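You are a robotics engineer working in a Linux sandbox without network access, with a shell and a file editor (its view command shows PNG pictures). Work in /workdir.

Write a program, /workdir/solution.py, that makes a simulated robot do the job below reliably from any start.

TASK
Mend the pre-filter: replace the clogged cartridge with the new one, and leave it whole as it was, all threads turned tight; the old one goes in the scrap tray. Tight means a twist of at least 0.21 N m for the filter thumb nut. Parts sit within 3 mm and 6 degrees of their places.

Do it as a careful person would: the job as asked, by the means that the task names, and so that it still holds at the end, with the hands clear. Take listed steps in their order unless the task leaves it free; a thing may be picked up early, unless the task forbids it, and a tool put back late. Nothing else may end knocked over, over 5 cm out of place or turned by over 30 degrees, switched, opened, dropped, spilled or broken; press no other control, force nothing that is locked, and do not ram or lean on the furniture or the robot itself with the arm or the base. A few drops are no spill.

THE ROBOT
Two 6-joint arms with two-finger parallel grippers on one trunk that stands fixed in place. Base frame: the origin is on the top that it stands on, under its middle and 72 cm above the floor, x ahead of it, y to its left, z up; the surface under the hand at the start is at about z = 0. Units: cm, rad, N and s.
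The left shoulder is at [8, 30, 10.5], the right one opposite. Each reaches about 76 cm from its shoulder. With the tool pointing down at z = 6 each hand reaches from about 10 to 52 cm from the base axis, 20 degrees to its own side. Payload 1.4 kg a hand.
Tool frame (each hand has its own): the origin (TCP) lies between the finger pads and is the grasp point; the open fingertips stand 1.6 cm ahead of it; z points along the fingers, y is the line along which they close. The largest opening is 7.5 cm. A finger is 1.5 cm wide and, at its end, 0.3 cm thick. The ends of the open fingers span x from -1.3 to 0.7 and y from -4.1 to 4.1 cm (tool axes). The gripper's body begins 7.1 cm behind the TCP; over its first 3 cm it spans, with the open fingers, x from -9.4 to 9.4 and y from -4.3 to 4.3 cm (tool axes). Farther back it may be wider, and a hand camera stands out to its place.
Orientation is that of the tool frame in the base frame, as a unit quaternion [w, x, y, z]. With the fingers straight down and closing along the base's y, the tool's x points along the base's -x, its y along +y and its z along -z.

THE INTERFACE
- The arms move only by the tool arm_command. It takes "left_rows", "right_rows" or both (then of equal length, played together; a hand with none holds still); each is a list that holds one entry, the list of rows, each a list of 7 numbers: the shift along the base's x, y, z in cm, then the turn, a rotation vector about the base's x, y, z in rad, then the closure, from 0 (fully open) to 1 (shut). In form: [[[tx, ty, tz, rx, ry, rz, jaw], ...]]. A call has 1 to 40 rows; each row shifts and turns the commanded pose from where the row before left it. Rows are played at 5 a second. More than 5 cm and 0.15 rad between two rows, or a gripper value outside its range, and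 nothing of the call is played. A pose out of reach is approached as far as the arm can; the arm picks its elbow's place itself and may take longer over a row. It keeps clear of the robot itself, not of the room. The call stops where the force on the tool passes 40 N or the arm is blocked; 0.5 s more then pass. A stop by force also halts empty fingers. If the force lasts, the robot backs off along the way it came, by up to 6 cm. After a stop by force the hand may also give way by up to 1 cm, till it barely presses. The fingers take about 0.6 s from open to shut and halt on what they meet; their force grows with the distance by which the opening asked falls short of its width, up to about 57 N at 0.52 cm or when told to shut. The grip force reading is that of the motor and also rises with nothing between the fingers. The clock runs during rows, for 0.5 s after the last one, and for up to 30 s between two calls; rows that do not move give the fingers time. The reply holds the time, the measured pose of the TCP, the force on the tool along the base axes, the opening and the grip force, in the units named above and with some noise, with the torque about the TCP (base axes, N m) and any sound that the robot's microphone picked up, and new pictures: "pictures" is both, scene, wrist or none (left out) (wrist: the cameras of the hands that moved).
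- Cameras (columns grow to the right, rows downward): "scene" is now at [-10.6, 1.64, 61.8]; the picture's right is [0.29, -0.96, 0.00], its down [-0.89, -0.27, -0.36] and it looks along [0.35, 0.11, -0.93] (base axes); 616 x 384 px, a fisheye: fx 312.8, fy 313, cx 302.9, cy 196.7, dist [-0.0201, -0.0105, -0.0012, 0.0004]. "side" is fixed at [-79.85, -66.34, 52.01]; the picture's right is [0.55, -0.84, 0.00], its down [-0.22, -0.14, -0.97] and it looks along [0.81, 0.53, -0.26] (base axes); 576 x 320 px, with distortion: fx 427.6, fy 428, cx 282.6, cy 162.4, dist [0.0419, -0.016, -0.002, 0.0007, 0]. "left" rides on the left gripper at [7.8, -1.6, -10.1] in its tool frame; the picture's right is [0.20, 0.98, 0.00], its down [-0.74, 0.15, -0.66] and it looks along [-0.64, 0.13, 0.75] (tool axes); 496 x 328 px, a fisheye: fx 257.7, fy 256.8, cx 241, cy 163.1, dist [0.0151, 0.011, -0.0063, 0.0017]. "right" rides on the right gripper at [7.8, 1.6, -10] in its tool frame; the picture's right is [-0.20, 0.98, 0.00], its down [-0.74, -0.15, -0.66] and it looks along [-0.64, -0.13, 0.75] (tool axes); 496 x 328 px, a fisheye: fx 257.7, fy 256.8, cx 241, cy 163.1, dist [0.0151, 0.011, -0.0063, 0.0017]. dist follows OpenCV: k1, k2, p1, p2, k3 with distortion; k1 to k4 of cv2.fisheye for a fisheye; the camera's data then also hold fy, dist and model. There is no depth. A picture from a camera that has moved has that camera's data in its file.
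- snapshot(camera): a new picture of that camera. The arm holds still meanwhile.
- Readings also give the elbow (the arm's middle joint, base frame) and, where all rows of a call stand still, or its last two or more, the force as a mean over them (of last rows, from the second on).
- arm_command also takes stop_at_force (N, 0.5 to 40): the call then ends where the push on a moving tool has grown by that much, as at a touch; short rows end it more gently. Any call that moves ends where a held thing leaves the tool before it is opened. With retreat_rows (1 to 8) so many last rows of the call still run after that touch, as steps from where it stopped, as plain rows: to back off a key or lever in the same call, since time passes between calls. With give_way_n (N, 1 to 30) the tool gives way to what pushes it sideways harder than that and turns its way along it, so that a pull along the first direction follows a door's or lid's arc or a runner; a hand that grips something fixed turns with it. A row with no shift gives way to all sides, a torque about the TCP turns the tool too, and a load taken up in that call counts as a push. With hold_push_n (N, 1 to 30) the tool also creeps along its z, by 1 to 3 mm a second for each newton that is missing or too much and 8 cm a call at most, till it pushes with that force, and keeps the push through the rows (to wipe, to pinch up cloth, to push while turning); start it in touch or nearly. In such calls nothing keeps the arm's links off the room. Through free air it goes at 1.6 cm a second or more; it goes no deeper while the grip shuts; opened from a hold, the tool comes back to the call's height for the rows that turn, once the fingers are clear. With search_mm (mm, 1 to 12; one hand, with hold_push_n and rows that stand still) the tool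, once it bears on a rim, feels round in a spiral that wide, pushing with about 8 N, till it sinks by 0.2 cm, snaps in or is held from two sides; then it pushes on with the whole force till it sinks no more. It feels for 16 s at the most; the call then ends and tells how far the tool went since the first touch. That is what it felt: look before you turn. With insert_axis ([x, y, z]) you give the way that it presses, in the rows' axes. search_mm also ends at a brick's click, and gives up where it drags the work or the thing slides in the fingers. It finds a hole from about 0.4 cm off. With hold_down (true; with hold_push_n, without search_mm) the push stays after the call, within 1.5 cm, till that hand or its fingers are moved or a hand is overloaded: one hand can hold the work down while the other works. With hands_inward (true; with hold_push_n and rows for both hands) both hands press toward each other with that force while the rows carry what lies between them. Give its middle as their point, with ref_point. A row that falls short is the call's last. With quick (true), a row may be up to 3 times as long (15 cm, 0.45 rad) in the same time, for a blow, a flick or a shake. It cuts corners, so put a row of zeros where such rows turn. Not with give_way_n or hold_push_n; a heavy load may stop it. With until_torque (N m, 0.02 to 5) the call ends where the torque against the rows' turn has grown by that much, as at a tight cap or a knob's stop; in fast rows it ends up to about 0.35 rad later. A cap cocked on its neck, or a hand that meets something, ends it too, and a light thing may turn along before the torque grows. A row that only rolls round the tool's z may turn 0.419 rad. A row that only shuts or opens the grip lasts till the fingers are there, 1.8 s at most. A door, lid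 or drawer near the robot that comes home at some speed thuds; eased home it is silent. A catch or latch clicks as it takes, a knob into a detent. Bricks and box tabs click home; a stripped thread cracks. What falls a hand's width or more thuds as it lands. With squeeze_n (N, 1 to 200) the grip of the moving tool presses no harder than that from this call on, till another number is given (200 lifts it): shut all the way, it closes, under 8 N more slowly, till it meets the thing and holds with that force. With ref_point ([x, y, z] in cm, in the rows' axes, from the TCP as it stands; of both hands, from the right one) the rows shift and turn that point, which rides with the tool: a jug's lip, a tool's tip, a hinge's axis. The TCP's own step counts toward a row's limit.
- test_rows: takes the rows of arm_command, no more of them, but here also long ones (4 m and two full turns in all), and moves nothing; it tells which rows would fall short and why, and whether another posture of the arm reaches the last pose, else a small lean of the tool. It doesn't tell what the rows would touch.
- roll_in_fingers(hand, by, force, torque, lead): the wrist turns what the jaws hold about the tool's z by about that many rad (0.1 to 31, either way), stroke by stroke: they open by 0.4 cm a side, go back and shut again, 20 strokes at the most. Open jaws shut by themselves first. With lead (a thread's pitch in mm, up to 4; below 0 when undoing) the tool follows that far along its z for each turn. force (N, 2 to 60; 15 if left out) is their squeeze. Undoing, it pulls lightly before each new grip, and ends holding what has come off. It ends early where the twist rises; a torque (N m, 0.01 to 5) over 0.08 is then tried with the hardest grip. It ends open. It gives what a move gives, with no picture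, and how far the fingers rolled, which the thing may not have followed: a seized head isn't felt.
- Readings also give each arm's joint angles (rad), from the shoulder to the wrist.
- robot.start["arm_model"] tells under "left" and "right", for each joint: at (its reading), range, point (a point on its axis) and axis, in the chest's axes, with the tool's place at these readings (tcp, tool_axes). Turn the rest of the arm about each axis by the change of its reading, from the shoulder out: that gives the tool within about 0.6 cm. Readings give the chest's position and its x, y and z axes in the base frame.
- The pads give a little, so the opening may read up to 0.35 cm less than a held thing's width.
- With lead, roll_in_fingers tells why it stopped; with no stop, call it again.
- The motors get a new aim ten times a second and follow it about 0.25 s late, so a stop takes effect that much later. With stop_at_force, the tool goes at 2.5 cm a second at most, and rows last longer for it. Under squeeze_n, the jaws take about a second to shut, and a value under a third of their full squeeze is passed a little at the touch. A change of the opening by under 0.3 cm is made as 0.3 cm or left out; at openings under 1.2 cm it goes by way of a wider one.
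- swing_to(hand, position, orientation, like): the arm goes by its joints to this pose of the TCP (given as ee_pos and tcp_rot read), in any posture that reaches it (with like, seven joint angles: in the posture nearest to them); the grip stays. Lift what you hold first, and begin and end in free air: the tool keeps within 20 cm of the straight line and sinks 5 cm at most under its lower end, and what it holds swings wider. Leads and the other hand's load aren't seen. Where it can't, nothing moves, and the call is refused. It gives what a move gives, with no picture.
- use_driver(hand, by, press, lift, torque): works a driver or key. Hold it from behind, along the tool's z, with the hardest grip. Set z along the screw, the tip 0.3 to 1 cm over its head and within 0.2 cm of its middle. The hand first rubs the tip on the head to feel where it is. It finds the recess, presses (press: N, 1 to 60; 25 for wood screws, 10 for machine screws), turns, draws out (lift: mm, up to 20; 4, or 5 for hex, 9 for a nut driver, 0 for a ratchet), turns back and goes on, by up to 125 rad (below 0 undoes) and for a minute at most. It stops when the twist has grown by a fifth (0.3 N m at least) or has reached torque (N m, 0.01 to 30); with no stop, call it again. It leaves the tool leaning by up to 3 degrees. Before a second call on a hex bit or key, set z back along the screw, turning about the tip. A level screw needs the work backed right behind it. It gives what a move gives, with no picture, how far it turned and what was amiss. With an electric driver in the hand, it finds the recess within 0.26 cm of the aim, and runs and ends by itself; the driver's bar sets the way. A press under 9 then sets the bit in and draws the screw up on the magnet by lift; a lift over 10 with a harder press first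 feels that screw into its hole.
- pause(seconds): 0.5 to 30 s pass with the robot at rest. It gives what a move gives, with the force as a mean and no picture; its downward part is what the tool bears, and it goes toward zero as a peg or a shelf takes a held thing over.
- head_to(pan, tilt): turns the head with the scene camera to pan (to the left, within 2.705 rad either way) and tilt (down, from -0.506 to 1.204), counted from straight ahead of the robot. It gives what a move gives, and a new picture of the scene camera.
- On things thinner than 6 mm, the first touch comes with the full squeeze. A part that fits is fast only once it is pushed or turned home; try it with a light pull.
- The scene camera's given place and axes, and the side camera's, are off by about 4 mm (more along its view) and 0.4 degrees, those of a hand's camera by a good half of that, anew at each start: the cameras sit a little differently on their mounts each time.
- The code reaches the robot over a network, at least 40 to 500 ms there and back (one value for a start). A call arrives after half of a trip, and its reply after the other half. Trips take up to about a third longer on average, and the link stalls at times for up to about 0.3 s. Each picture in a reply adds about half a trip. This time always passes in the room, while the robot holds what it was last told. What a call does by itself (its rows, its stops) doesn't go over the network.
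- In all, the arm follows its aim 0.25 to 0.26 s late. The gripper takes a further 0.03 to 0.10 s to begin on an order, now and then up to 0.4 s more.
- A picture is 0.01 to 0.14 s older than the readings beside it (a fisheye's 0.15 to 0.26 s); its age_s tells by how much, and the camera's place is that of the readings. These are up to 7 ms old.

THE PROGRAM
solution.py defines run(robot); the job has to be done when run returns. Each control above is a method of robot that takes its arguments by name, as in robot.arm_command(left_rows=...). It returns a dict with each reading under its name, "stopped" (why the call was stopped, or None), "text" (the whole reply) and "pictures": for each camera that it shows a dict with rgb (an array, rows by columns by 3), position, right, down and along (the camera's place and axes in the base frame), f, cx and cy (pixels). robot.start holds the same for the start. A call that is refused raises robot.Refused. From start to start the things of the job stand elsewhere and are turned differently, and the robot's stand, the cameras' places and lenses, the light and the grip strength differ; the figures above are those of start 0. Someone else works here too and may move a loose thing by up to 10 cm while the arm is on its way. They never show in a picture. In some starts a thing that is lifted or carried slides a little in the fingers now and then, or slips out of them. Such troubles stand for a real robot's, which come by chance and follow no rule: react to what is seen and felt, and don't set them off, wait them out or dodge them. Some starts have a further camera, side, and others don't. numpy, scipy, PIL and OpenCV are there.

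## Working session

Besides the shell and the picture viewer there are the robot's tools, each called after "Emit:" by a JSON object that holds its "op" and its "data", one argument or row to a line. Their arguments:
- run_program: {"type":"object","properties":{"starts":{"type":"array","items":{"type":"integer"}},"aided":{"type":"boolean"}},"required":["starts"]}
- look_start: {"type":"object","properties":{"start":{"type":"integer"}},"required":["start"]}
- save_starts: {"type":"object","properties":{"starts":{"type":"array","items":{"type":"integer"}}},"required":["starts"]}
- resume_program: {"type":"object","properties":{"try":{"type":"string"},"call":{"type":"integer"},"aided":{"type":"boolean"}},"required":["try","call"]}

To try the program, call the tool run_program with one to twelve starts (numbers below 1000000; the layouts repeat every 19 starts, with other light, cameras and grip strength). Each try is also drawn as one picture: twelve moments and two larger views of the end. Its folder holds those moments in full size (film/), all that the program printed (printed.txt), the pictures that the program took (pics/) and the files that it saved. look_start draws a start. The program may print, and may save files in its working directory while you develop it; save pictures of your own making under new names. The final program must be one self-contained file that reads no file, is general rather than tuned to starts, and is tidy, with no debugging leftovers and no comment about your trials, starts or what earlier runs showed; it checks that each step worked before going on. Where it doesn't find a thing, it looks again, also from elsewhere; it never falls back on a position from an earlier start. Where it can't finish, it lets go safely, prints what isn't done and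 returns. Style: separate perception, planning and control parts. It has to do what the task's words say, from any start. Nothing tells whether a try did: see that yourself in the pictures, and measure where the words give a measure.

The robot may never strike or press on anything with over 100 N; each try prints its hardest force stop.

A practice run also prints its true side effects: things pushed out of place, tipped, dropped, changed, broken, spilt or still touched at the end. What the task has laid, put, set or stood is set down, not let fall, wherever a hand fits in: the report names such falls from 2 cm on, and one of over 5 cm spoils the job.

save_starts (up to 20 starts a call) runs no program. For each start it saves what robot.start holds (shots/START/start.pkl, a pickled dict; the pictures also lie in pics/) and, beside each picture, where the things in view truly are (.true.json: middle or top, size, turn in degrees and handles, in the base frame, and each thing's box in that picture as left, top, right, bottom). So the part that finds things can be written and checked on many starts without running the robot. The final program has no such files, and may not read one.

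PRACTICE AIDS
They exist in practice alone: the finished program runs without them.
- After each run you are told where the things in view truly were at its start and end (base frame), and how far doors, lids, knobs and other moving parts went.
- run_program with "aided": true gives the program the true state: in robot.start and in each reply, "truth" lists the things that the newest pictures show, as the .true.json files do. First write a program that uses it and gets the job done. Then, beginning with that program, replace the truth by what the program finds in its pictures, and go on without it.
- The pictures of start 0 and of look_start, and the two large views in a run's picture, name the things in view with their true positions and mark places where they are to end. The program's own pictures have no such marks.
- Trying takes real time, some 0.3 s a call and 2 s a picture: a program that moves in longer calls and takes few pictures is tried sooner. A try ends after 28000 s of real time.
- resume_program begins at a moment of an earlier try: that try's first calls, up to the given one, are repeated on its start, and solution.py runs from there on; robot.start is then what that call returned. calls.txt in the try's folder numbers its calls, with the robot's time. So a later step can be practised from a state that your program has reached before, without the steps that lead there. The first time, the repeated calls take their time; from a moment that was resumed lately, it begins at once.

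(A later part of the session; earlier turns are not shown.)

```bash
cd /workdir/src; cat 50_plan.py 60_arm.py
```

```text
# =============================================================================
# Planning
# =============================================================================

SAFE_HEIGHT = 15.0             # nothing that the arm passes over is taller
NEAREST_VIEW = 16.0            # nearer to its foot the arm cannot hold the hand high
PARKED = 1.2                   # bearing of an idle arm, away from the other one
JOINT_MARGIN = 0.05
TURNS = (0.0, 0.45, -0.45, 0.8, -0.8, 1.2, -1.2, 1.6, -1.6)
PITCHES = (0.0, 0.1, 0.2, 0.25, 0.35, 0.45, 0.55, 0.65, 0.75)

# Views of the filter that set the joints' errors apart: height, turn, pitch, aside.
CALIBRATION_VIEWS = (
    (20.0, 0.0, 0.25, (-1, 0)), (19.0, 0.7, 0.2, (-1, -3)), (18.5, -0.7, 0.2, (-1, 3)),
    (17.5, 0.0, 0.45, (0, 0)), (17.0, 0.0, 0.1, (-3, -4.5)), (17.0, 0.8, 0.0, (-3, -2)),
    (17.0, 1.6, 0.0, (-2.5, 0)), (17.0, 0.0, 0.1, (-3, 4.5)), (17.0, -0.8, 0.0, (-3, 2)),
    (17.0, -1.6, 0.0, (-2.5, 0)), (16.8, 0.0, 0.0, (-4, 0)))


def choose_arm(arms, base, trays):
    """The arm that has the filter nearest, if the trays are within its reach."""
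    def cost(arm):
        farthest = max(arm.model.range(tray) for tray in trays)
        return arm.model.range(base) + 2 * max(0.0, farthest - 62)
    return min(arms, key=cost)


def eased(count):
    """Shares of a way, one for each row, that end gently."""
    return np.r_[np.arange(1, count), count - 0.35, count - 0.1, count] / count


def straight(start, goal, step=2.5, turn=0.12):
    length = norm(goal.at - start.at)
    count = int(max(1, np.ceil(length / step),
                    np.ceil(norm(rotvec(goal.axes @ start.axes.T)) / turn)))
    shares = eased(count) if length / count > 0.6 else np.arange(1, count + 1) / count
    return [start.toward(goal, share) for share in shares]


def arc(model, start, goal):
    """A way round the arm's foot, along which the hand keeps facing outward."""
    def polar(pose):
        bearing, yaw = model.bearing(pose.at), tool_yaw(pose.axes)
        place = np.array([bearing, model.range(pose.at), pose.at[2], wrap(yaw - bearing)])
        return place, Pose(np.zeros(3), rot(-yaw * UP) @ pose.axes)

    (first, first_lean), (last, last_lean) = polar(start), polar(goal)
    swing, stretch, rise, roll = np.abs(last - first)
    length = np.hypot(swing * max(first[1], last[1]), np.hypot(stretch, rise))
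    angle = max(swing, roll, abs(last[0] + last[3] - first[0] - first[3]))
    angle += norm(rotvec(last_lean.axes @ first_lean.axes.T))
    way = []
    for share in eased(int(max(1, np.ceil(length / 3.2), np.ceil(angle / 0.12)))):
        bearing, reach, height, turn = first + share * (last - first)
        way.append(Pose(model.foot + reach * heading(bearing) + height * UP,
                        rot((bearing + turn) * UP) @ first_lean.toward(last_lean, share).axes))
    return way


def within_reach(model, pose, near, most=0.6):
    """The pose, leaning outward as far as the joints need; and its angles."""
    hinge = np.cross(heading(model.bearing(pose.at)), UP)
    for lean in np.arange(0, most + 0.01, 0.04):
        leaning = Pose(pose.at, rot(lean * hinge) @ pose.axes)
        angles, margin = model.solve(leaning, near)
        if margin > JOINT_MARGIN:
            break
    return leaning, angles


def seed_angles(model, point):
    """Joint angles from which the inverse kinematics finds the usual posture."""
    return np.r_[model.rest[0] - model.bearing(point), model.rest[1:]]


def reachable(model, poses):
    return all(model.solve(pose, seed_angles(model, pose.at))[1] > JOINT_MARGIN
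               for pose in poses)


def raised_to(model, pose, height):
    raised = pose.moved(max(0.0, height - pose.at[2]) * UP)
    return within_reach(model, raised, seed_angles(model, pose.at))[0]


def route(model, start, goal, height):
    """Up, round at that height or more, and down."""
    first, last = raised_to(model, start, height), raised_to(model, goal, height)
    way = straight(start, first) if first.at[2] > start.at[2] + 0.3 else []
    near = seed_angles(model, start.at)
    for pose in arc(model, way[-1] if way else start, last):
        pose, near = within_reach(model, pose, near)
        way.append(pose)
    return way + straight(last, goal)


def roll(point, first, last, rise=0.0):
    """A quick turn of the upright tool about a point, from one yaw to another."""
    shares = np.cumsum(np.r_[0.4, np.ones(int(abs(last - first) / 0.38)), 0.5, 0.1])
    return [Pose(point + share * rise * UP, tool_axes(first + share * (last - first)))
            for share in shares / shares[-1]]


def vantage(model, point, height, turn, pitch, aside):
    """A tool pose at that height, aimed at a point that lies `aside` of its axis, or None."""
    bearing = model.bearing(point)
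    for lean in np.arange(pitch, 0.9, 0.05):
        axes = rot(lean * np.cross(heading(bearing), UP)) @ tool_axes(bearing + turn)
        aim = point - axes[:, :2] @ aside
        at = aim + axes[:, 2] * (height - aim[2]) / axes[2, 2]
        pose = Pose(at + max(0.0, NEAREST_VIEW - model.range(at)) * heading(bearing), axes)
        if reachable(model, [pose]):
            x, y, z = pose.inner(point * FLAT + min(point[2], BLOCK.top) * UP) - model.mount.at
            return pose if -x > 0.2 * z and abs(y) < 0.7 * z else None
    return None


def lookouts(model, point):
    """Points to aim at in search of a thing that has left its place."""
    axes = rot(model.bearing(point) * UP)
    return [point * FLAT + axes @ offset
            for offset in ((0, 0, 0), (-6, 0, 0), (0, 8, 0), (0, -8, 0), (7, 0, 0))]


def parking(model, bearing):
    return Pose(model.foot + 22 * heading(bearing) + 20 * UP, tool_axes(bearing, 0.35))


def choose_spot(model, table, part, base, taken):
    """Bare table for a part, handy for the arm and clear of the other things."""
    bearings, reaches = np.meshgrid(np.arange(-2.0, 2.0, 0.04), np.arange(20.0, 38.0))
    bearings, reaches = bearings.ravel(), reaches.ravel()
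    spots = model.foot + reaches[:, None] * heading(bearings)
    room = table.clearance(spots) - part.opening / 2 - 1.5
    room = np.minimum(room, norm((spots - base) * FLAT, axis=1) - 14.5)
    for other, pose in taken.items():
        gap = 10.0 if max(part.height, other.height) > 3 else 8.0
        room = np.minimum(room, norm((spots - pose.at) * FLAT, axis=1) - gap)
    beyond = table.clearance(spots + 7 * heading(bearings))
    cost = (0.4 * np.abs(bearings - model.bearing(base)) + ((reaches - 26) / 8) ** 2
            + 0.25 * np.maximum(2 - room, 0) + 10 * np.maximum(-room, 0)
            + 0.3 * np.maximum(4 - beyond, 0))
    if room[cost.argmin()] < -1.5:
        raise Trouble(f"there is no room on the table for the {part.name}")
    return spots[cost.argmin()]


def next_probe(misses, yaw):
    """Where a hole most likely is, off the aim, after it was missed at these offsets."""
    if not misses:
        return np.zeros(3)
    places = grid(0.6, 0.03)
    local = places @ rot(yaw * UP) / (0.17, 0.11, 1)
    odds = np.exp(-0.5 * (local ** 2).sum(1))
    for miss in misses:
        odds *= 1 - 0.95 * np.exp(-(norm(places - miss * FLAT, axis=1) / 0.13) ** 4)
    caught = norm(places[:, None] - places, axis=-1) < 0.13
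    return places[(caught @ odds).argmax()]


# =============================================================================
# Control: one arm
# =============================================================================

class Slipped(Trouble):
    """The held part has left the fingers."""


class Arm:
    """Moves a soft arm to true poses, leading each joint by its friction."""

    FRICTION = np.array([6, 10, 16, 11, 8, 7]) * 1e-3
    WRIST_LAG = np.array([0, 0, 0, 0.09, 0.09, 0.09])
    ROW_TIME = 0.2

    def __init__(self, robot, side):
        self.robot, self.side = robot, side
        self.model = ArmModel(robot.start, side)
        self.reply = robot.start
        self.read = self.model.angles_of(robot.start)
        self.command = self.model.as_read(self.read)
        self.friction = self.FRICTION.copy()
        self.play, self.lead, self.bias = np.zeros((3, 6))
        self.jaw = 0.0
        self.load = None       # width of what the fingers hold
        self.wood = None       # the table's colour in the hand camera
        self.data = None       # its latest picture
        self.stopped = None
        self.heard = ""

    @property
    def angles(self):
        return self.read - self.play

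    @property
    def pose(self):
        return self.model.pose(self.angles)

    @property
    def width(self):
        return self.reply[self.side + "_grip_width"]

    @property
    def twist(self):
        return self.reply[self.side + "_ft_torque"][2]

    @property
    def push(self):
        return self.reply[self.side + "_contact_force"][2]

    def _take(self, reply, way=()):
        """Keep the readings, and track where each joint lies in its backlash."""
        read = self.model.angles_of(reply)
        play = np.clip(self.play + read - self.read, -BACKLASH, BACKLASH)
        if len(way) > 2:
            planned = self.play
            for step in np.diff(way, axis=0):
                planned = np.clip(planned + step, -BACKLASH, BACKLASH)
            play = np.where(np.ptp(way, axis=0) > 0.03, planned, play)
        self.reply, self.read, self.play = reply, read, play
        self.heard += "".join(line for line in reply["text"].splitlines()
                              if line.startswith("heard"))

    def _rows(self, aims, longest=(4.8, 0.145)):
        """Rows that lead from the last command through (pose as read, jaw) aims."""
        rows, last = [], self.command
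        for pose, jaw in aims:
            shift, turn = pose.at - last.at, rotvec(pose.axes @ last.axes.T)
            count = int(max(1, np.ceil(norm(shift) / longest[0]),
                            np.ceil(norm(turn) / longest[1])))
            rows += [np.r_[shift / count, turn / count, jaw].tolist()] * count
            last = pose
        return rows

    def _send(self, aims, way=(), **options):
        rows = self._rows(aims, (14, 0.44)) if options.get("quick") else self._rows(aims)
        for first in range(0, len(rows), 40):
            reply = self.robot.arm_command(
                **{self.side + "_rows": [rows[first:first + 40]]}, **options)
            short = "as far as the arm can" in reply["text"]
            if reply["stopped"] or short:
                break
        self.command, self.jaw = aims[-1]
        self.stopped = reply["stopped"]
        self._take(reply, () if self.stopped or short else way)
        if self.stopped or short:
            self.resync()
        if self.load and self.width < self.load - 0.6:
            self.load = None
            raise Slipped("the part slipped out of the fingers")
        if short:
            raise Trouble("the arm cannot get there")
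        if self.stopped and "until_torque" not in options:
            raise Trouble(f"the arm was stopped: {self.stopped}")

    def resync(self):
        """Make the command what the arm reads, so that it is known again."""
        self.command, self.lead = self.model.as_read(self.read), np.zeros(6)
        x, y, z, w = Rotation.from_matrix(self.command.axes).as_quat().tolist()
        try:
            self._take(self.robot.swing_to(hand=self.side, position=self.command.at.tolist(),
                                           orientation=[w, x, y, z]))
        except self.robot.Refused:
            pass

    def _joint_way(self, poses, start):
        way = [start]
        for pose in poses:
            way.append(self.model.solve(pose, way[-1])[0])
        return np.array(way)

    def _aims(self, way, jaw):
        """Aims that make the joints follow a way, ahead by friction and lag."""
        aims = []
        speeds = np.vstack([way[2:] - way[:-2], np.zeros(6)]) / (2 * self.ROW_TIME)
        for step, angles, speed in zip(np.diff(way, axis=0), way[1:], speeds):
            self.lead = np.clip(self.lead + step / 0.0015, -1, 1)
            ahead = self.bias + self.lead * (self.friction + BACKLASH) + speed * self.WRIST_LAG
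            aims.append((self.model.as_read(angles + ahead), jaw))
        return aims

    def follow(self, poses, opening=None, free=True):
        """Go through true poses, one a row; in free air the joints' errors are learnt."""
        way = self._joint_way(poses, self.angles)
        self._send(self._aims(way, self.jaw if opening is None else self._jaw(opening)), way)
        if free:
            error = (np.abs(way[-1] - way[0]) > 0.01) * np.clip(way[-1] - self.angles, -0.01, 0.01)
            self.bias = self.bias + 0.25 * error
            self.friction = np.clip(self.friction + 0.1 * error * self.lead,
                                    0.3 * self.FRICTION, 2.5 * self.FRICTION)

    def move(self, goal, step=2.5, **options):
        self.follow(straight(self.pose, goal, step), **options)

    def route(self, goal, height):
        return route(self.model, self.pose, goal, height)

    def feel(self, start, rise, stride):
        """Go up or down from a pose in short legs; whether something held the tool back."""
        lag = 0.0
        for share in np.linspace(0, 1, 1 + int(np.ceil(abs(rise) / stride))):
            goal = start.moved(share * rise * UP)
            if share:
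                self.move(goal, step=max(0.2, stride / 4), free=False)
            before, lag = lag, (goal.at[2] - self.pose.at[2]) * np.sign(rise)
            if share and lag > 0.3 and lag - max(before, 0) > 0.2:
                return True
        return False

    def allows(self, poses):
        """Whether the arm can follow these poses and keep clear of the robot."""
        way = self._joint_way(poses, self.angles)[1:]
        way = way[np.unique(np.linspace(0, len(way) - 1, 38).round().astype(int))]
        rows = self._rows([(self.model.as_read(angles), 0.0) for angles in way], (99, 9))
        try:
            reply = self.robot.test_rows(**{self.side + "_rows": [rows]})
        except self.robot.Refused:
            return False
        return "would fall short" not in reply["text"]

    def settle(self, goal, tolerance=0.06, tries=5, upright=0.3):
        """Creep up to a nearby pose, joint by joint; height counts by `upright`."""
        share, last = np.full(6, 0.8), np.zeros(6)
        for _ in range(tries):
            if norm((goal.at - self.pose.at) * (1, 1, upright)) < tolerance:
                break
            error = self.model.solve(goal, self.angles)[0] - self.angles
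            moving = np.abs(error) > 0.0012
            self.lead = np.sign(error) * moving
            share, last = np.where(moving & (self.lead == last), share + 0.15, 0.8), self.lead
            ahead = np.where(moving, error + self.lead * (share * self.friction + BACKLASH),
                             self.play)
            self._send([(self.model.as_read(self.angles + self.bias + ahead), self.jaw)])

    def relax(self):
        """Stop pressing on whatever the tool touches."""
        self.lead = np.zeros(6)
        self._send([(self.model.as_read(self.read + self.bias), self.jaw)])

    @staticmethod
    def _jaw(opening):
        return float(np.clip(1 - opening / 7.5, 0, 1))

    def open(self, opening):
        self.load = None
        self._send([(self.command, self._jaw(opening))] * 2)

    def shut(self, force):
        self._send([(self.command, 1.0)] * 2, squeeze_n=force)

    def stroke(self, back, forth, opening, force=None, **options):
        """Open and follow the poses `back`, then shut and follow the poses `forth`, quickly."""
        way, jaw = self._joint_way(back, self.angles), self._jaw(opening)
        self._send([(self.command, jaw)] + self._aims(way, jaw), way, quick=True)
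        if forth:
            self._send([(self.command, 1.0)], squeeze_n=force)
            way = self._joint_way(forth, self.angles)
            self._send(self._aims(way, 1.0), way, quick=True, **options)

    def shoot(self):
        self._send([(self.command, self.jaw)], pictures="wrist")
        self.data = self.reply["pictures"][self.side]
        return self.data

    def picture(self, data, between_fingers=False):
        """A hand picture, less what the fingers hide (of things between them, or beyond)."""
        tool = self.pose
        picture = Picture(data, tool.then(self.model.mount), self.wood)
        fingers = Fingers(self.width, np.zeros(3))
        corners = (FINGER_TIP[2:] + FINGER_ROOT if between_fingers
                   else FINGER_TIP + FINGER_ROOT + FINGER_BACK)
        for side in (-1, 1):
            picture.hide(tool.outer(fingers.corners(corners, side)), 1 if between_fingers else 2)
        picture.hide(tool.outer(HAND_BODY))
        return picture
```

```bash
cd /workdir/src; cat 70_job.py; cat ../dev/tail.py ../dev/build.py ../dev/ed.py
```

```text
# =============================================================================
# The job
# =============================================================================

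class Stop(NamedTuple):
    """Where a part is taken or left: the place of its underside, and the lift that frees it."""
    at: np.ndarray
    lift: float


class Job:
    HEAD_TILT = 1.2
    CARRY_FORCE = 30
    TIGHT = 0.30               # N m beyond the wrist's friction; 0.21 is asked for

    def __init__(self, robot):
        self.robot = robot
        self.arms = [Arm(robot, side) for side in ("left", "right")]
        self.arm = self.model = None
        self.table = TableMap()
        self.base = self.scrap_tray = None
        self.stack = [OLD, SEAL, BARREL, COVER, NUT, CAP]
        self.loose = {}        # poses of the parts that stand on the table
        self.held = None
        self.grasp = None      # pose of the held part in the tool's frame

    def steps(self):
        yield "find the filter and the trays", self.survey
        yield "calibrate the arm", self.calibrate
        yield "take off the cap", partial(self.stow, CAP)
        yield "undo the thumb nut", self.unscrew
        for part in (LOOSE_NUT, COVER, BARREL, SEAL):
            yield f"take off the {part.name}", partial(self.stow, part)
        yield "put the clogged cartridge in the scrap tray", self.discard
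        for part in (NEW, SEAL, BARREL, COVER, LOOSE_NUT):
            yield f"put on the {part.name}", partial(self.mount, part)
        yield "tighten the thumb nut", self.screw_down
        yield "put on the cap", partial(self.mount, CAP)
        yield "check the filter", self.check

    # ---- looking ------------------------------------------------------------

    @property
    def safe_height(self):
        return SAFE_HEIGHT + max(FINGER_REACH, self.held.grip if self.held else 0)

    @property
    def held_pose(self):
        return self.arm.pose.then(self.grasp)

    @property
    def blockers(self):
        return [((replace(self.held.drum, solid=True),), self.held_pose)] if self.held else []

    def map_table(self, reply):
        limbs = [ball for arm in self.arms for ball in arm.model.limbs(arm.angles)]
        self.table.add(reply["pictures"]["scene"], limbs)

    def survey(self):
        """Find the things with the head camera; the arms move until they hide none."""
        self.map_table(self.robot.start)
        found = self.table.find_things(self.stack)
        for arm in self.arms:
            arm.resync()
        for outward, pan in ((0.0, 0.0), (PARKED, 0.0), (-0.8, 0.4), (PARKED, -0.4)):
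            for arm in self.arms:
                self.park(arm, outward)
            self.map_table(self.robot.head_to(pan=pan, tilt=self.HEAD_TILT))
            found = [best_of(fits) for fits in zip(found, self.table.find_things(self.stack))]
            if all(found) and outward == PARKED:
                break
        else:
            raise Trouble("the filter and its two trays are not all in sight")
        self.base, blue_tray, self.scrap_tray = (
            upright(fit.pose.at * FLAT, fit.pose.yaw) for fit in found)
        self.loose[NEW] = Pose(blue_tray.at + BLUE_FLOOR * UP)
        self.arm = choose_arm(self.arms, self.base.at, (blue_tray.at, self.scrap_tray.at))
        self.model = self.arm.model

    def look(self, point, height, pitch=0.0, aside=(-1.0, 0.0), turns=TURNS):
        """A picture of a point, or None if the arm cannot get a view of it."""
        for turn in turns:
            pose = vantage(self.model, point, height, turn, pitch, aside)
            way = pose and self.arm.route(pose, self.safe_height)
            if way and self.arm.allows(way):
                self.arm.follow(way)
                return self.arm.picture(self.shoot())
        return None

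    def shoot(self):
        data = self.arm.shoot()
        if self.arm.wood is None:
            self.arm.wood = 1.0
            self.arm.wood = self.arm.picture(data).colour(self.table.wood_near(self.base.at, 25))
        return data

    def search(self, name, guess, view, see):
        """Measure a thing from its own view; if it has been moved, look round for it."""
        for _ in range(4):
            picture = view(guess.at)
            pose = picture and see(picture, guess=guess, radius=NEAR)
            if pose:
                return pose
            pose = picture and see(picture, guess=guess, radius=FAR)
            for point in lookouts(self.model, guess.at):
                if pose:
                    break
                picture = self.look(point, self.safe_height + 3)
                pose = picture and see(picture, guess=guess, radius=FAR)
            if not pose:
                break
            guess = pose
        raise Trouble(f"the {name} was not found")

    def calibrate(self):
        for _ in range(3):
            if self.sight_filter():
                return
        raise Trouble("the views of the filter do not agree")

    def sight_filter(self):
        """Correct the arm's model from views of the filter; whether they agree."""
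        def see(picture, guess, radius):
            fit = see_landmark(picture, self.stack, guess, radius + 2)
            return fit and upright(fit.pose.at * FLAT, fit.pose.yaw)

        def view(point):
            return self.look(point + COVER_MIDDLE * UP, 20.5, 0.2)

        landmark, sightings = self.base.at, []
        self.base = self.search("filter", self.base, view, see)
        if norm(self.base.at - landmark) > 4:
            landmark = self.base.at
        for height, turn, pitch, aside in CALIBRATION_VIEWS:
            if not self.look(self.base.at + COVER_MIDDLE * UP, height, pitch, aside, [turn]):
                continue
            self.model.fit_mount(self.arm.data, self.arm.width, self.arm.wood)
            picture = self.arm.picture(self.arm.data)
            fit = see_landmark(picture, self.stack, self.base, NEAR)
            if fit:
                sightings.append(self.model.sighting(self.arm.angles, picture, fit, COVER_MIDDLE))
                place, misfit = self.model.calibrate(sightings, landmark, 0.5)
                self.base = upright(place, fit.pose.yaw)
        return len(sightings) >= 5 and misfit < 0.2

    def locate_filter(self):
        aside = (-2.0, self.held.drum.radius + 3.0 if self.held else 0.0)
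        self.base = self.search(
            "filter", self.base,
            lambda point: self.look(point + COVER_MIDDLE * UP, self.safe_height, aside=aside),
            lambda picture, **where: see_filter(picture, self.stack, blockers=self.blockers, **where))

    def locate_part(self, part):
        height = max(10.5, part.height + 5)
        self.loose[part] = self.search(
            part.name, self.loose[part],
            lambda point: self.look(point + part.height / 2 * UP, height, aside=(0.0, 0.0)),
            partial(see_part, part=part, unsure=0.6 if part is NEW else 0.15))

    def locate_scrap_tray(self):
        self.scrap_tray = self.search(
            "scrap tray", self.scrap_tray,
            lambda point: self.look(point, self.safe_height, aside=(0.0, 0.0)),
            lambda picture, **where: see_scrap_tray(picture, blockers=self.blockers, **where))

    def measure_grasp(self):
        data = self.arm.shoot()
        picture = self.arm.picture(data, between_fingers=self.held is not BARREL)
        pose = see_held(picture, self.held, self.held_pose)
        if pose:
            self.grasp = self.arm.pose.inverse().then(pose)

    # ---- carrying -----------------------------------------------------------

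    def park(self, arm, outward=PARKED):
        bearing = outward if arm.side == "left" else -outward
        arm.follow(arm.route(parking(arm.model, bearing), SAFE_HEIGHT + FINGER_REACH))

    def on_rod(self, part):
        return Stop(self.base.at + part.seat * UP, ROD_TOP + 0.6 - part.seat)

    def free_spot(self, part):
        self.map_table(self.robot.snapshot(camera="scene"))
        others = {other: pose for other, pose in self.loose.items() if other is not part}
        return Stop(choose_spot(self.model, self.table, part, self.base.at, others), 3.0)

    def in_scrap_tray(self, farther):
        outward = heading(self.model.bearing(self.scrap_tray.at))
        return Stop(self.scrap_tray.at * FLAT + farther * outward + SCRAP_FLOOR * UP, 3.0)

    def stance(self, part, stop, pitch):
        """A yaw at which the tool can work at a stop with that pitch, or None."""
        for turn in TURNS:
            yaw = self.model.bearing(stop.at) + turn
            low = Pose(stop.at + part.grip * UP, tool_axes(yaw, pitch))
            high = low.moved(stop.lift * UP)
            if (reachable(self.model, (low, high)) and self.arm.allows(
                    self.arm.route(high, self.safe_height) + straight(high, low.moved(-0.5 * UP)))):
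                return yaw
        return None

    def grip_axes(self, part, source, target):
        """The most upright grip that serves at both stops."""
        for pitch in PITCHES[PITCHES.index(part.pitch):]:
            if self.stance(part, target, pitch) is not None:
                yaw = self.stance(part, source, pitch)
                if yaw is not None:
                    return tool_axes(yaw, pitch)
        raise Trouble(f"the arm cannot carry the {part.name} to its place")

    def holding(self, point, yaw):
        """The tool's pose that has the held part upright at a point."""
        return upright(point, yaw).then(self.grasp.inverse())

    def holding_yaw(self, stop):
        yaw = self.stance(self.held, stop, np.arccos(-self.grasp.axes[2, 2]))
        if yaw is None:
            raise Trouble(f"the arm cannot bring the {self.held.name} to its place")
        return yaw

    def reach_down(self, goal, opening):
        """From a view of a thing to the pose that takes it."""
        arm, near = self.arm, goal.moved(UP)
        arm.follow(arm.route(near, arm.pose.at[2] - 0.2), opening)
        arm.move(goal, step=0.4)
        arm.settle(goal, 0.12, tries=3, upright=1.0)

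    def pick(self, part, target):
        """Take a part from the rod or the table, with a grip that suits `target()`."""
        arm = self.arm
        for _ in range(3):
            if part in self.stack:
                self.locate_filter()
                source = self.on_rod(part)
            else:
                self.locate_part(part)
                source = Stop(self.loose[part].at, 3.0)
            axes = self.grip_axes(part, source, target())
            self.reach_down(Pose(source.at + part.grip * UP, axes), part.opening)
            arm.shut(self.CARRY_FORCE)
            if abs(arm.width - part.width) < 0.45:
                break
            arm.open(part.opening)
        else:
            raise Trouble(f"the fingers missed the {part.name}")
        tool = arm.pose
        pose = upright(source.at, tool_yaw(tool.axes))
        middle = pose.inner(tool.at)[1] * pose.axes[:, 1]
        self.held, self.grasp = part, tool.inverse().then(pose.moved(middle))
        arm.load = arm.width
        if part in self.stack:
            self.stack.remove(part)
        self.loose.pop(part, None)
        lifted = Pose(source.at + (part.grip + source.lift) * UP, axes)
        start = tool.toward(lifted, min(1.0, 2.0 / source.lift))
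        arm.follow(straight(tool, start, 0.4) + straight(start, lifted, 1.0), free=False)

    def release(self):
        part, pose = self.held, self.held_pose
        self.arm.relax()
        self.arm.open(part.opening)
        self.held = None
        self.arm.move(raised_to(self.model, self.arm.pose, pose.at[2] + part.height + 3.5))
        return pose

    def set_down(self, stop):
        arm, part = self.arm, self.held
        hover = self.holding(stop.at + 1.4 * UP, self.holding_yaw(stop))
        arm.follow(arm.route(hover, self.safe_height))
        if not arm.feel(hover, -3.2, 0.4):
            raise Trouble(f"nothing bears the {part.name}")
        self.loose[part] = Pose(self.release().at)

    def stow(self, part):
        self.pick(part, partial(self.free_spot, part))
        self.set_down(self.free_spot(part))

    def discard(self):
        self.pick(OLD, partial(self.in_scrap_tray, 1.0))
        self.locate_scrap_tray()
        self.set_down(self.in_scrap_tray(-1.5))
        self.locate_part(OLD)
        if np.abs(self.scrap_tray.inner(self.loose[OLD].at)[:2]).max() > SCRAP_TRAY.width / 2 - 1:
            raise Trouble("the clogged cartridge is not in the scrap tray")

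    # ---- assembling ---------------------------------------------------------

    def mount(self, part):
        self.pick(part, partial(self.on_rod, part))
        self.locate_filter()
        seated = self.thread_on()
        if part is CAP:
            self.press_home(seated)
        self.release()
        self.stack.append(part)

    def thread_on(self):
        """Lower the held part along the rod, feeling for its hole; gives the seated tool pose."""
        arm, part = self.arm, self.held
        yaw = self.holding_yaw(self.on_rod(part))
        hover, misses = part.gate + 0.45, []
        over = self.holding(self.base.at + (ROD_TOP + 0.6) * UP, yaw)
        arm.follow(arm.route(over, arm.pose.at[2] - 0.2))
        self.measure_grasp()
        for attempt in range(14):
            centred = self.holding(self.base.at + hover * UP, yaw)
            aim = centred.moved(next_probe([miss - centred.at for miss in misses], yaw))
            arm.move(aim, step=0.8)
            arm.settle(aim, 0.05)
            tried = arm.pose.at
            arm.feel(aim, part.seat - 0.3 - hover, 1.2)
            bottom = self.held_pose.at[2]
            if bottom - part.seat < min(0.4, (part.gate - part.seat) / 2) + 0.04 * attempt:
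                return aim.moved((part.seat - hover) * UP)
            if bottom < hover - 1.0:
                hover, misses = bottom + 0.45, []
            misses.append(tried)
        raise Trouble(f"the {part.name} does not go onto the rod")

    def press_home(self, seated):
        self.arm.heard = ""
        for depth in np.arange(0.6, 2.2, 0.3):
            snapped = "snap" in self.arm.heard
            self.arm.move(seated.moved(-depth * UP), step=0.15, free=False)
            if snapped:
                return
        if "snap" not in self.arm.heard:
            raise Trouble("the cap did not snap on")

    # ---- the thumb nut ------------------------------------------------------

    def nut_point(self, turned):
        """Where the TCP goes to turn the nut, once it is undone by that angle."""
        rise = np.clip(turned * THREAD_PITCH / (2 * np.pi), 0, LOOSE_NUT.seat - NUT.seat)
        return self.base.at + (NUT.seat + rise + 1.85) * UP

    def reach_nut(self, nut, turned):
        """Put the open fingers round the nut; gives their yaw and its limits."""
        self.locate_filter()
        point, bearing = self.nut_point(turned), self.model.bearing(self.base.at)
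        yaw = self.stance(nut, Stop(point - nut.grip * UP, 0.5), 0.0)
        if yaw is None:
            raise Trouble("the arm cannot stand upright over the thumb nut")
        self.reach_down(Pose(point, tool_axes(yaw)), nut.opening)
        limits = []
        for sign in (-1, 1):
            ends = bearing + sign * np.arange(1.75, sign * (yaw - bearing), -0.2)
            ways = ((end, roll(point, yaw, end + sign * 0.08)) for end in ends)
            limits.append(next((end for end, way in ways if reachable(self.model, way)
                                and self.arm.allows(way)), yaw))
        if limits[1] - limits[0] < 0.8:
            raise Trouble("there is no room to turn the thumb nut")
        return yaw, *limits

    def unscrew(self):
        arm, turned = self.arm, 0.0
        full = (LOOSE_NUT.seat - NUT.seat) / THREAD_PITCH * 2 * np.pi
        yaw, low, high = self.reach_nut(NUT, turned)
        while turned < 2 * full:
            point, end = self.nut_point(turned), self.nut_point(turned + high - low)
            arm.stroke(roll(point, yaw, low), roll(point, low, high, end[2] - point[2]),
                       NUT.opening, 15 if turned else 30)
            yaw, turned = high, turned + high - low
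            if turned > 1.06 * full:
                gripping = Pose(end, tool_axes(yaw))
                fast = arm.feel(gripping, 0.6, 0.6)
                arm.move(gripping, step=0.3, free=False)
                if not fast:
                    arm.open(NUT.opening)
                    self.stack[-1] = LOOSE_NUT
                    return
        raise Trouble("the thumb nut does not come free")

    def screw_down(self):
        arm = self.arm
        full = (LOOSE_NUT.seat - NUT.seat) / THREAD_PITCH * 2 * np.pi
        left = full
        yaw, low, high = self.reach_nut(LOOSE_NUT, left)
        while left > -full:
            point, end = self.nut_point(left), self.nut_point(left + low - high)
            arm.stroke(roll(point, yaw, high), roll(point - 0.1 * UP, high, low, end[2] - point[2]),
                       NUT.opening, 12, until_torque=0.2)
            yaw = (low + high) / 2 + wrap(tool_yaw(arm.pose.axes) - (low + high) / 2)
            left -= high - yaw
            if arm.stopped:
                tight, yaw = self.tighten(self.nut_point(left), yaw, (low + high) / 2 + 0.35)
                if tight:
                    arm.relax()
                    arm.open(NUT.opening)
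                    self.stack[-1] = NUT
                    return
                left -= 0.7
        raise Trouble("the thumb nut does not get tight")

    def tighten(self, point, yaw, first):
        """Turn on in small steps till the twist is high enough; gives that and the yaw."""
        arm = self.arm

        def twist_at(yaw):
            arm.follow([Pose(point, tool_axes(yaw))] * 2, free=False)
            return arm.twist

        arm.stroke(roll(point, yaw, first), [], NUT.opening)
        arm.settle(Pose(point, tool_axes(first)), 0.08, tries=3, upright=1.0)
        yaws = first - 0.025 * np.arange(1, 32)
        friction = np.mean([twist_at(yaw) for yaw in yaws[:5]][1:])
        arm.shut(40)
        twists = []
        for yaw in yaws[5:]:
            twists.append(twist_at(yaw) - friction)
            if len(twists) > 2 and np.mean(twists[-3:]) > self.TIGHT:
                return True, yaw
        return False, yaw

    # ---- the end ------------------------------------------------------------

    def check(self):
        self.locate_filter()
        picture = self.arm.picture(self.arm.data)
        for part in (COVER, NUT, CAP):
            if not see_part(picture, part, self.base.moved(part.seat * UP), 0.5):
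                raise Trouble(f"the {part.name} is not seen in its place")

    def leave(self):
        """Set down what the hand still holds, and take the hand away."""
        if self.arm is None:
            return
        if self.held and self.arm.load:
            self.set_down(self.free_spot(self.held))
        self.held = None
        self.arm.open(7.5)
        self.park(self.arm)


def run(robot):
    job = Job(robot)
    steps = list(job.steps())
    for index, (name, step) in enumerate(steps):
        try:
            step()
        except (Trouble, robot.Refused) as trouble:
            print(f"Could not {name}: {trouble}.")
            print("Not done:", "; ".join(name for name, _ in steps[index:]))
            break
    else:
        print("The filter is whole and tight, with the new cartridge in it.")
    try:
        job.leave()
    except (Trouble, robot.Refused) as trouble:
        print(f"The hand could not be taken away: {trouble}.")


# ------------------------------------------------------------------ development only
import pickle as _pk, os as _os, traceback as _tb, time as _time, json as _json
np.set_printoptions(linewidth=220, suppress=True, precision=2)
_run = run
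_TN = {'cap': 'rod cap', 'thumb nut': 'filter thumb nut', 'cover': 'filter cover', 'barrel': 'filter barrel', 'seal': 'cartridge seal',
       'clogged cartridge': 'clogged cartridge', 'new cartridge': 'new cartridge', 'base': 'water filter base', 'scrap': 'scrap tray'}
class _Log:
    """Logs every call; first replays an old log up to the moment of a resume."""
    def __init__(s, robot, old=None):
        s.robot = robot; s.Refused = robot.Refused if robot else RuntimeError; s.old = old or []; s.log = [s.old[0] if old else robot.start]; s.start = s.log[0]; s.t = 0; s.truth = {}; s.note(s.start)
    def note(s, r):
        s.t = r.get('time', s.t)
        for x in r.get('truth') or []:
            if 'centre' in x: s.truth[x['name']] = x
    def __getattr__(s, name):
        def call(**kw):
            n = len(s.log)
            if n < len(s.old):
                r = s.old[n]
                if r['call'][0] != name: print('!! replay mismatch', n, name, r['call'][0])
            elif s.robot is None: raise SystemExit
            else:
                try: r = getattr(s.robot, name)(**kw)
                except s.robot.Refused as e: r = {'refused': str(e), 'text': 'refused ' + str(e)}
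                r['call'] = (name, kw)
            s.log.append(r); s.note(r)
            x = [l for l in r['text'].split('\n') if not l.startswith(('left_', 'right_', 'chest', 'head pan', 'time')) and 'joints allow' not in l and l.strip()]
            if name == 'test_rows': x = [l[:150] for l in x if 'would fall short' in r['text']][:2]
            if x or r.get('stopped'): print(f'      #{n} t={s.t} {name}', r.get('stopped') or '', *x)
            if 'refused' in r: raise s.Refused(r['refused'])
            return r
        return call
_S = {}
def _true(name):
    x = _S['R'].truth.get(_TN[name])
    return None if x is None else np.array([*x['centre'][:2], x['foot_top_z'][0]])
def _fmt(v):
    if isinstance(v, Part): return v.name
    if isinstance(v, Pose): return f'{v.at}'
    if isinstance(v, Fit): return f'{v.pose.at} s{v.support:.2f} n{v.count}'
    if isinstance(v, (float, np.floating)): return f'{v:.2f}'
    if isinstance(v, (tuple, list)): return '(' + ' '.join(_fmt(x) for x in v[:4]) + ')'
    if isinstance(v, (Picture, dict)) or callable(v): return ''
    return str(v)
def _rel(job, name, at):
    a, b = _true(name), _true('base')
    if a is None or b is None or job.base is None: return ''
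    return f" vs truth(rel) {(at - job.base.at - (a - b)) * 10} mm tilt {_S['R'].truth[_TN[name]]['tilt']}"
def _wrap(cls, name, after=None, before=False):
    f = getattr(cls, name) if cls else globals()[name]
    def g(*a, **k):
        R = _S['R']; args = ' '.join(_fmt(x) for x in (a[1:] if cls else a))
        if before: print(f'== #{len(R.log)} t={R.t} {name} {args}')
        r = f(*a, **k)
        if after: print(f'   #{len(R.log) - 1} t={R.t} {name} {args} -> {_fmt(r)} {after(r, *a, **k)}')
        return r
    setattr(cls, name, g) if cls else globals().__setitem__(name, g)
for _n in ('survey', 'calibrate', 'stow', 'unscrew', 'discard', 'mount', 'screw_down', 'check', 'leave', 'recover'):
    if hasattr(Job, _n): _wrap(Job, _n, before=True)
_wrap(Job, 'survey', lambda r, j: f"{j.arm.side} base {j.base.at} {np.degrees(j.base.yaw):.0f} true {_true('base')} new {j.loose[NEW].at} {_true('new cartridge')} scrap {j.scrap_tray.at} {_true('scrap')}")
_wrap(Job, 'sight_filter', lambda r, j: f"err {j.model.errors[:3]} {np.degrees(j.model.errors[3:])} mount {j.model.mount.at - j.model.drawn_mount.at} s{j.model.mount_support:.2f} wood {j.arm.wood}")
_wrap(ArmModel, 'calibrate', lambda r, *a: '') if 0 else None
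_cal = ArmModel.calibrate
def _cal2(s, v, *a):
    r = _cal(s, v, *a); print(f'      calib {len(v)} {r[0]} misfit {r[1] * 10:.2f} mm'); return r
ArmModel.calibrate = _cal2
_bf = best_fit
def best_fit(picture, shape, guess, radius, *a, **k):
    f = _bf(picture, shape, guess, radius, *a, **k)
    if picture.rgb.shape[1] < 600 and len(shape) and (radius > NEAR or not hasattr(shape[0], 'radius') or len(shape) == 1): print(f"      #{len(_S['R'].log) - 1} fit r{radius} d {f.pose.at - guess.at} s{f.support:.2f} n{f.count}")
    return f
_wrap(Job, 'locate_filter', lambda r, j: f"{j.base.at} true {_true('base')}")
_wrap(Job, 'locate_part', lambda r, j, p: f"{j.loose[p].at}" + _rel(j, p.name, j.loose[p].at))
_wrap(Job, 'locate_scrap_tray', lambda r, j: f"{j.scrap_tray.at}" + _rel(j, 'scrap', j.scrap_tray.at))
_wrap(Job, 'measure_grasp', lambda r, j: f"{j.grasp.at} w {j.arm.width}" + _rel(j, j.held.name, j.held_pose.at))
_wrap(Job, 'grip_axes', lambda r, j, p, s, t: f"pitch {np.arccos(-r[2, 2]):.2f} turn {wrap(tool_yaw(r) - j.model.bearing(s.at)):.2f}".replace('\n', '')) if 0 else None
_ga = Job.grip_axes
def _ga2(j, p, s, t):
    r = _ga(j, p, s, t); print(f"   grip {p.name} pitch {np.arccos(-r[2, 2]):.2f} turn {wrap(tool_yaw(r) - j.model.bearing(s.at)):.2f} from {s.at} to {t.at}"); return r
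Job.grip_axes = _ga2
_wrap(Job, 'pick', lambda r, j, p, t: f"{j.grasp.at} w {j.arm.width}")
_wrap(Job, 'release', lambda r, j: '')
_wrap(Job, 'reach_nut', lambda r, j, *a: '')
_wrap(Job, 'tighten', lambda r, j, *a: str([x.get(j.arm.side + '_ft_torque', [0] * 3)[2] for x in _S['R'].log[-24:]]))
_wrap(Arm, 'settle', lambda r, a, g, *x, **k: f"err {(a.pose.at - g.at) * 10}")
_wrap(Arm, 'feel', lambda r, a, g, *x, **k: f"moved {(a.pose.at - g.at) * 10} F {a.reply[a.side + '_contact_force']} w {a.width}")
_wrap(Arm, 'shut', lambda r, a, *x: f"w {a.width}")
_st = Arm.stroke
def _st2(a, *x, **k):
    _st(a, *x, **k); print(f"      stroke t={_S['R'].t} {a.pose.at} w {a.width} T {a.twist}")
Job_init = Job.__init__
def _init(j, r): Job_init(j, r); _S['job'] = j
Job.__init__ = _init
Arm.stroke = _st2
def run(robot, old=None):
    if robot and robot.start['time'] > 0.5:
        old = _pk.load(open(open('/workdir/dev/resume.txt').read().strip() + '/log.pkl', 'rb'))
        old = old[:1 + min(i for i, r in enumerate(old) if r.get('text') == robot.start['text'])]
    R = _S['R'] = _Log(robot, old)
    try: _run(R)
    except Exception: _tb.print_exc(file=__import__('sys').stdout)
    finally:
        print('calls', len(R.log), 'time', R.t)
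        if robot: _pk.dump(R.log, open('log.pkl', 'wb'))
import glob,sys
s=''.join(open(f).read() for f in sorted(glob.glob('/workdir/src/*.py')))
open('/workdir/dev/sol.py','w').write(s)
if len(sys.argv)>1:
    tail='' if sys.argv[1]=='final' else open(f'/workdir/dev/{sys.argv[1]}.py').read()
    open('/workdir/solution.py','w').write(s+tail)
def sub(f,a,b,n=1):
    f='/workdir/src/'+f; s=open(f).read(); assert a in s,(f,a); open(f,'w').write(s.replace(a,b,n))
def between(f,a,b,new):
    f='/workdir/src/'+f; s=open(f).read(); i=s.index(a); j=s.index(b,i+1) if b else len(s); open(f,'w').write(s[:i]+new+s[j:])
```

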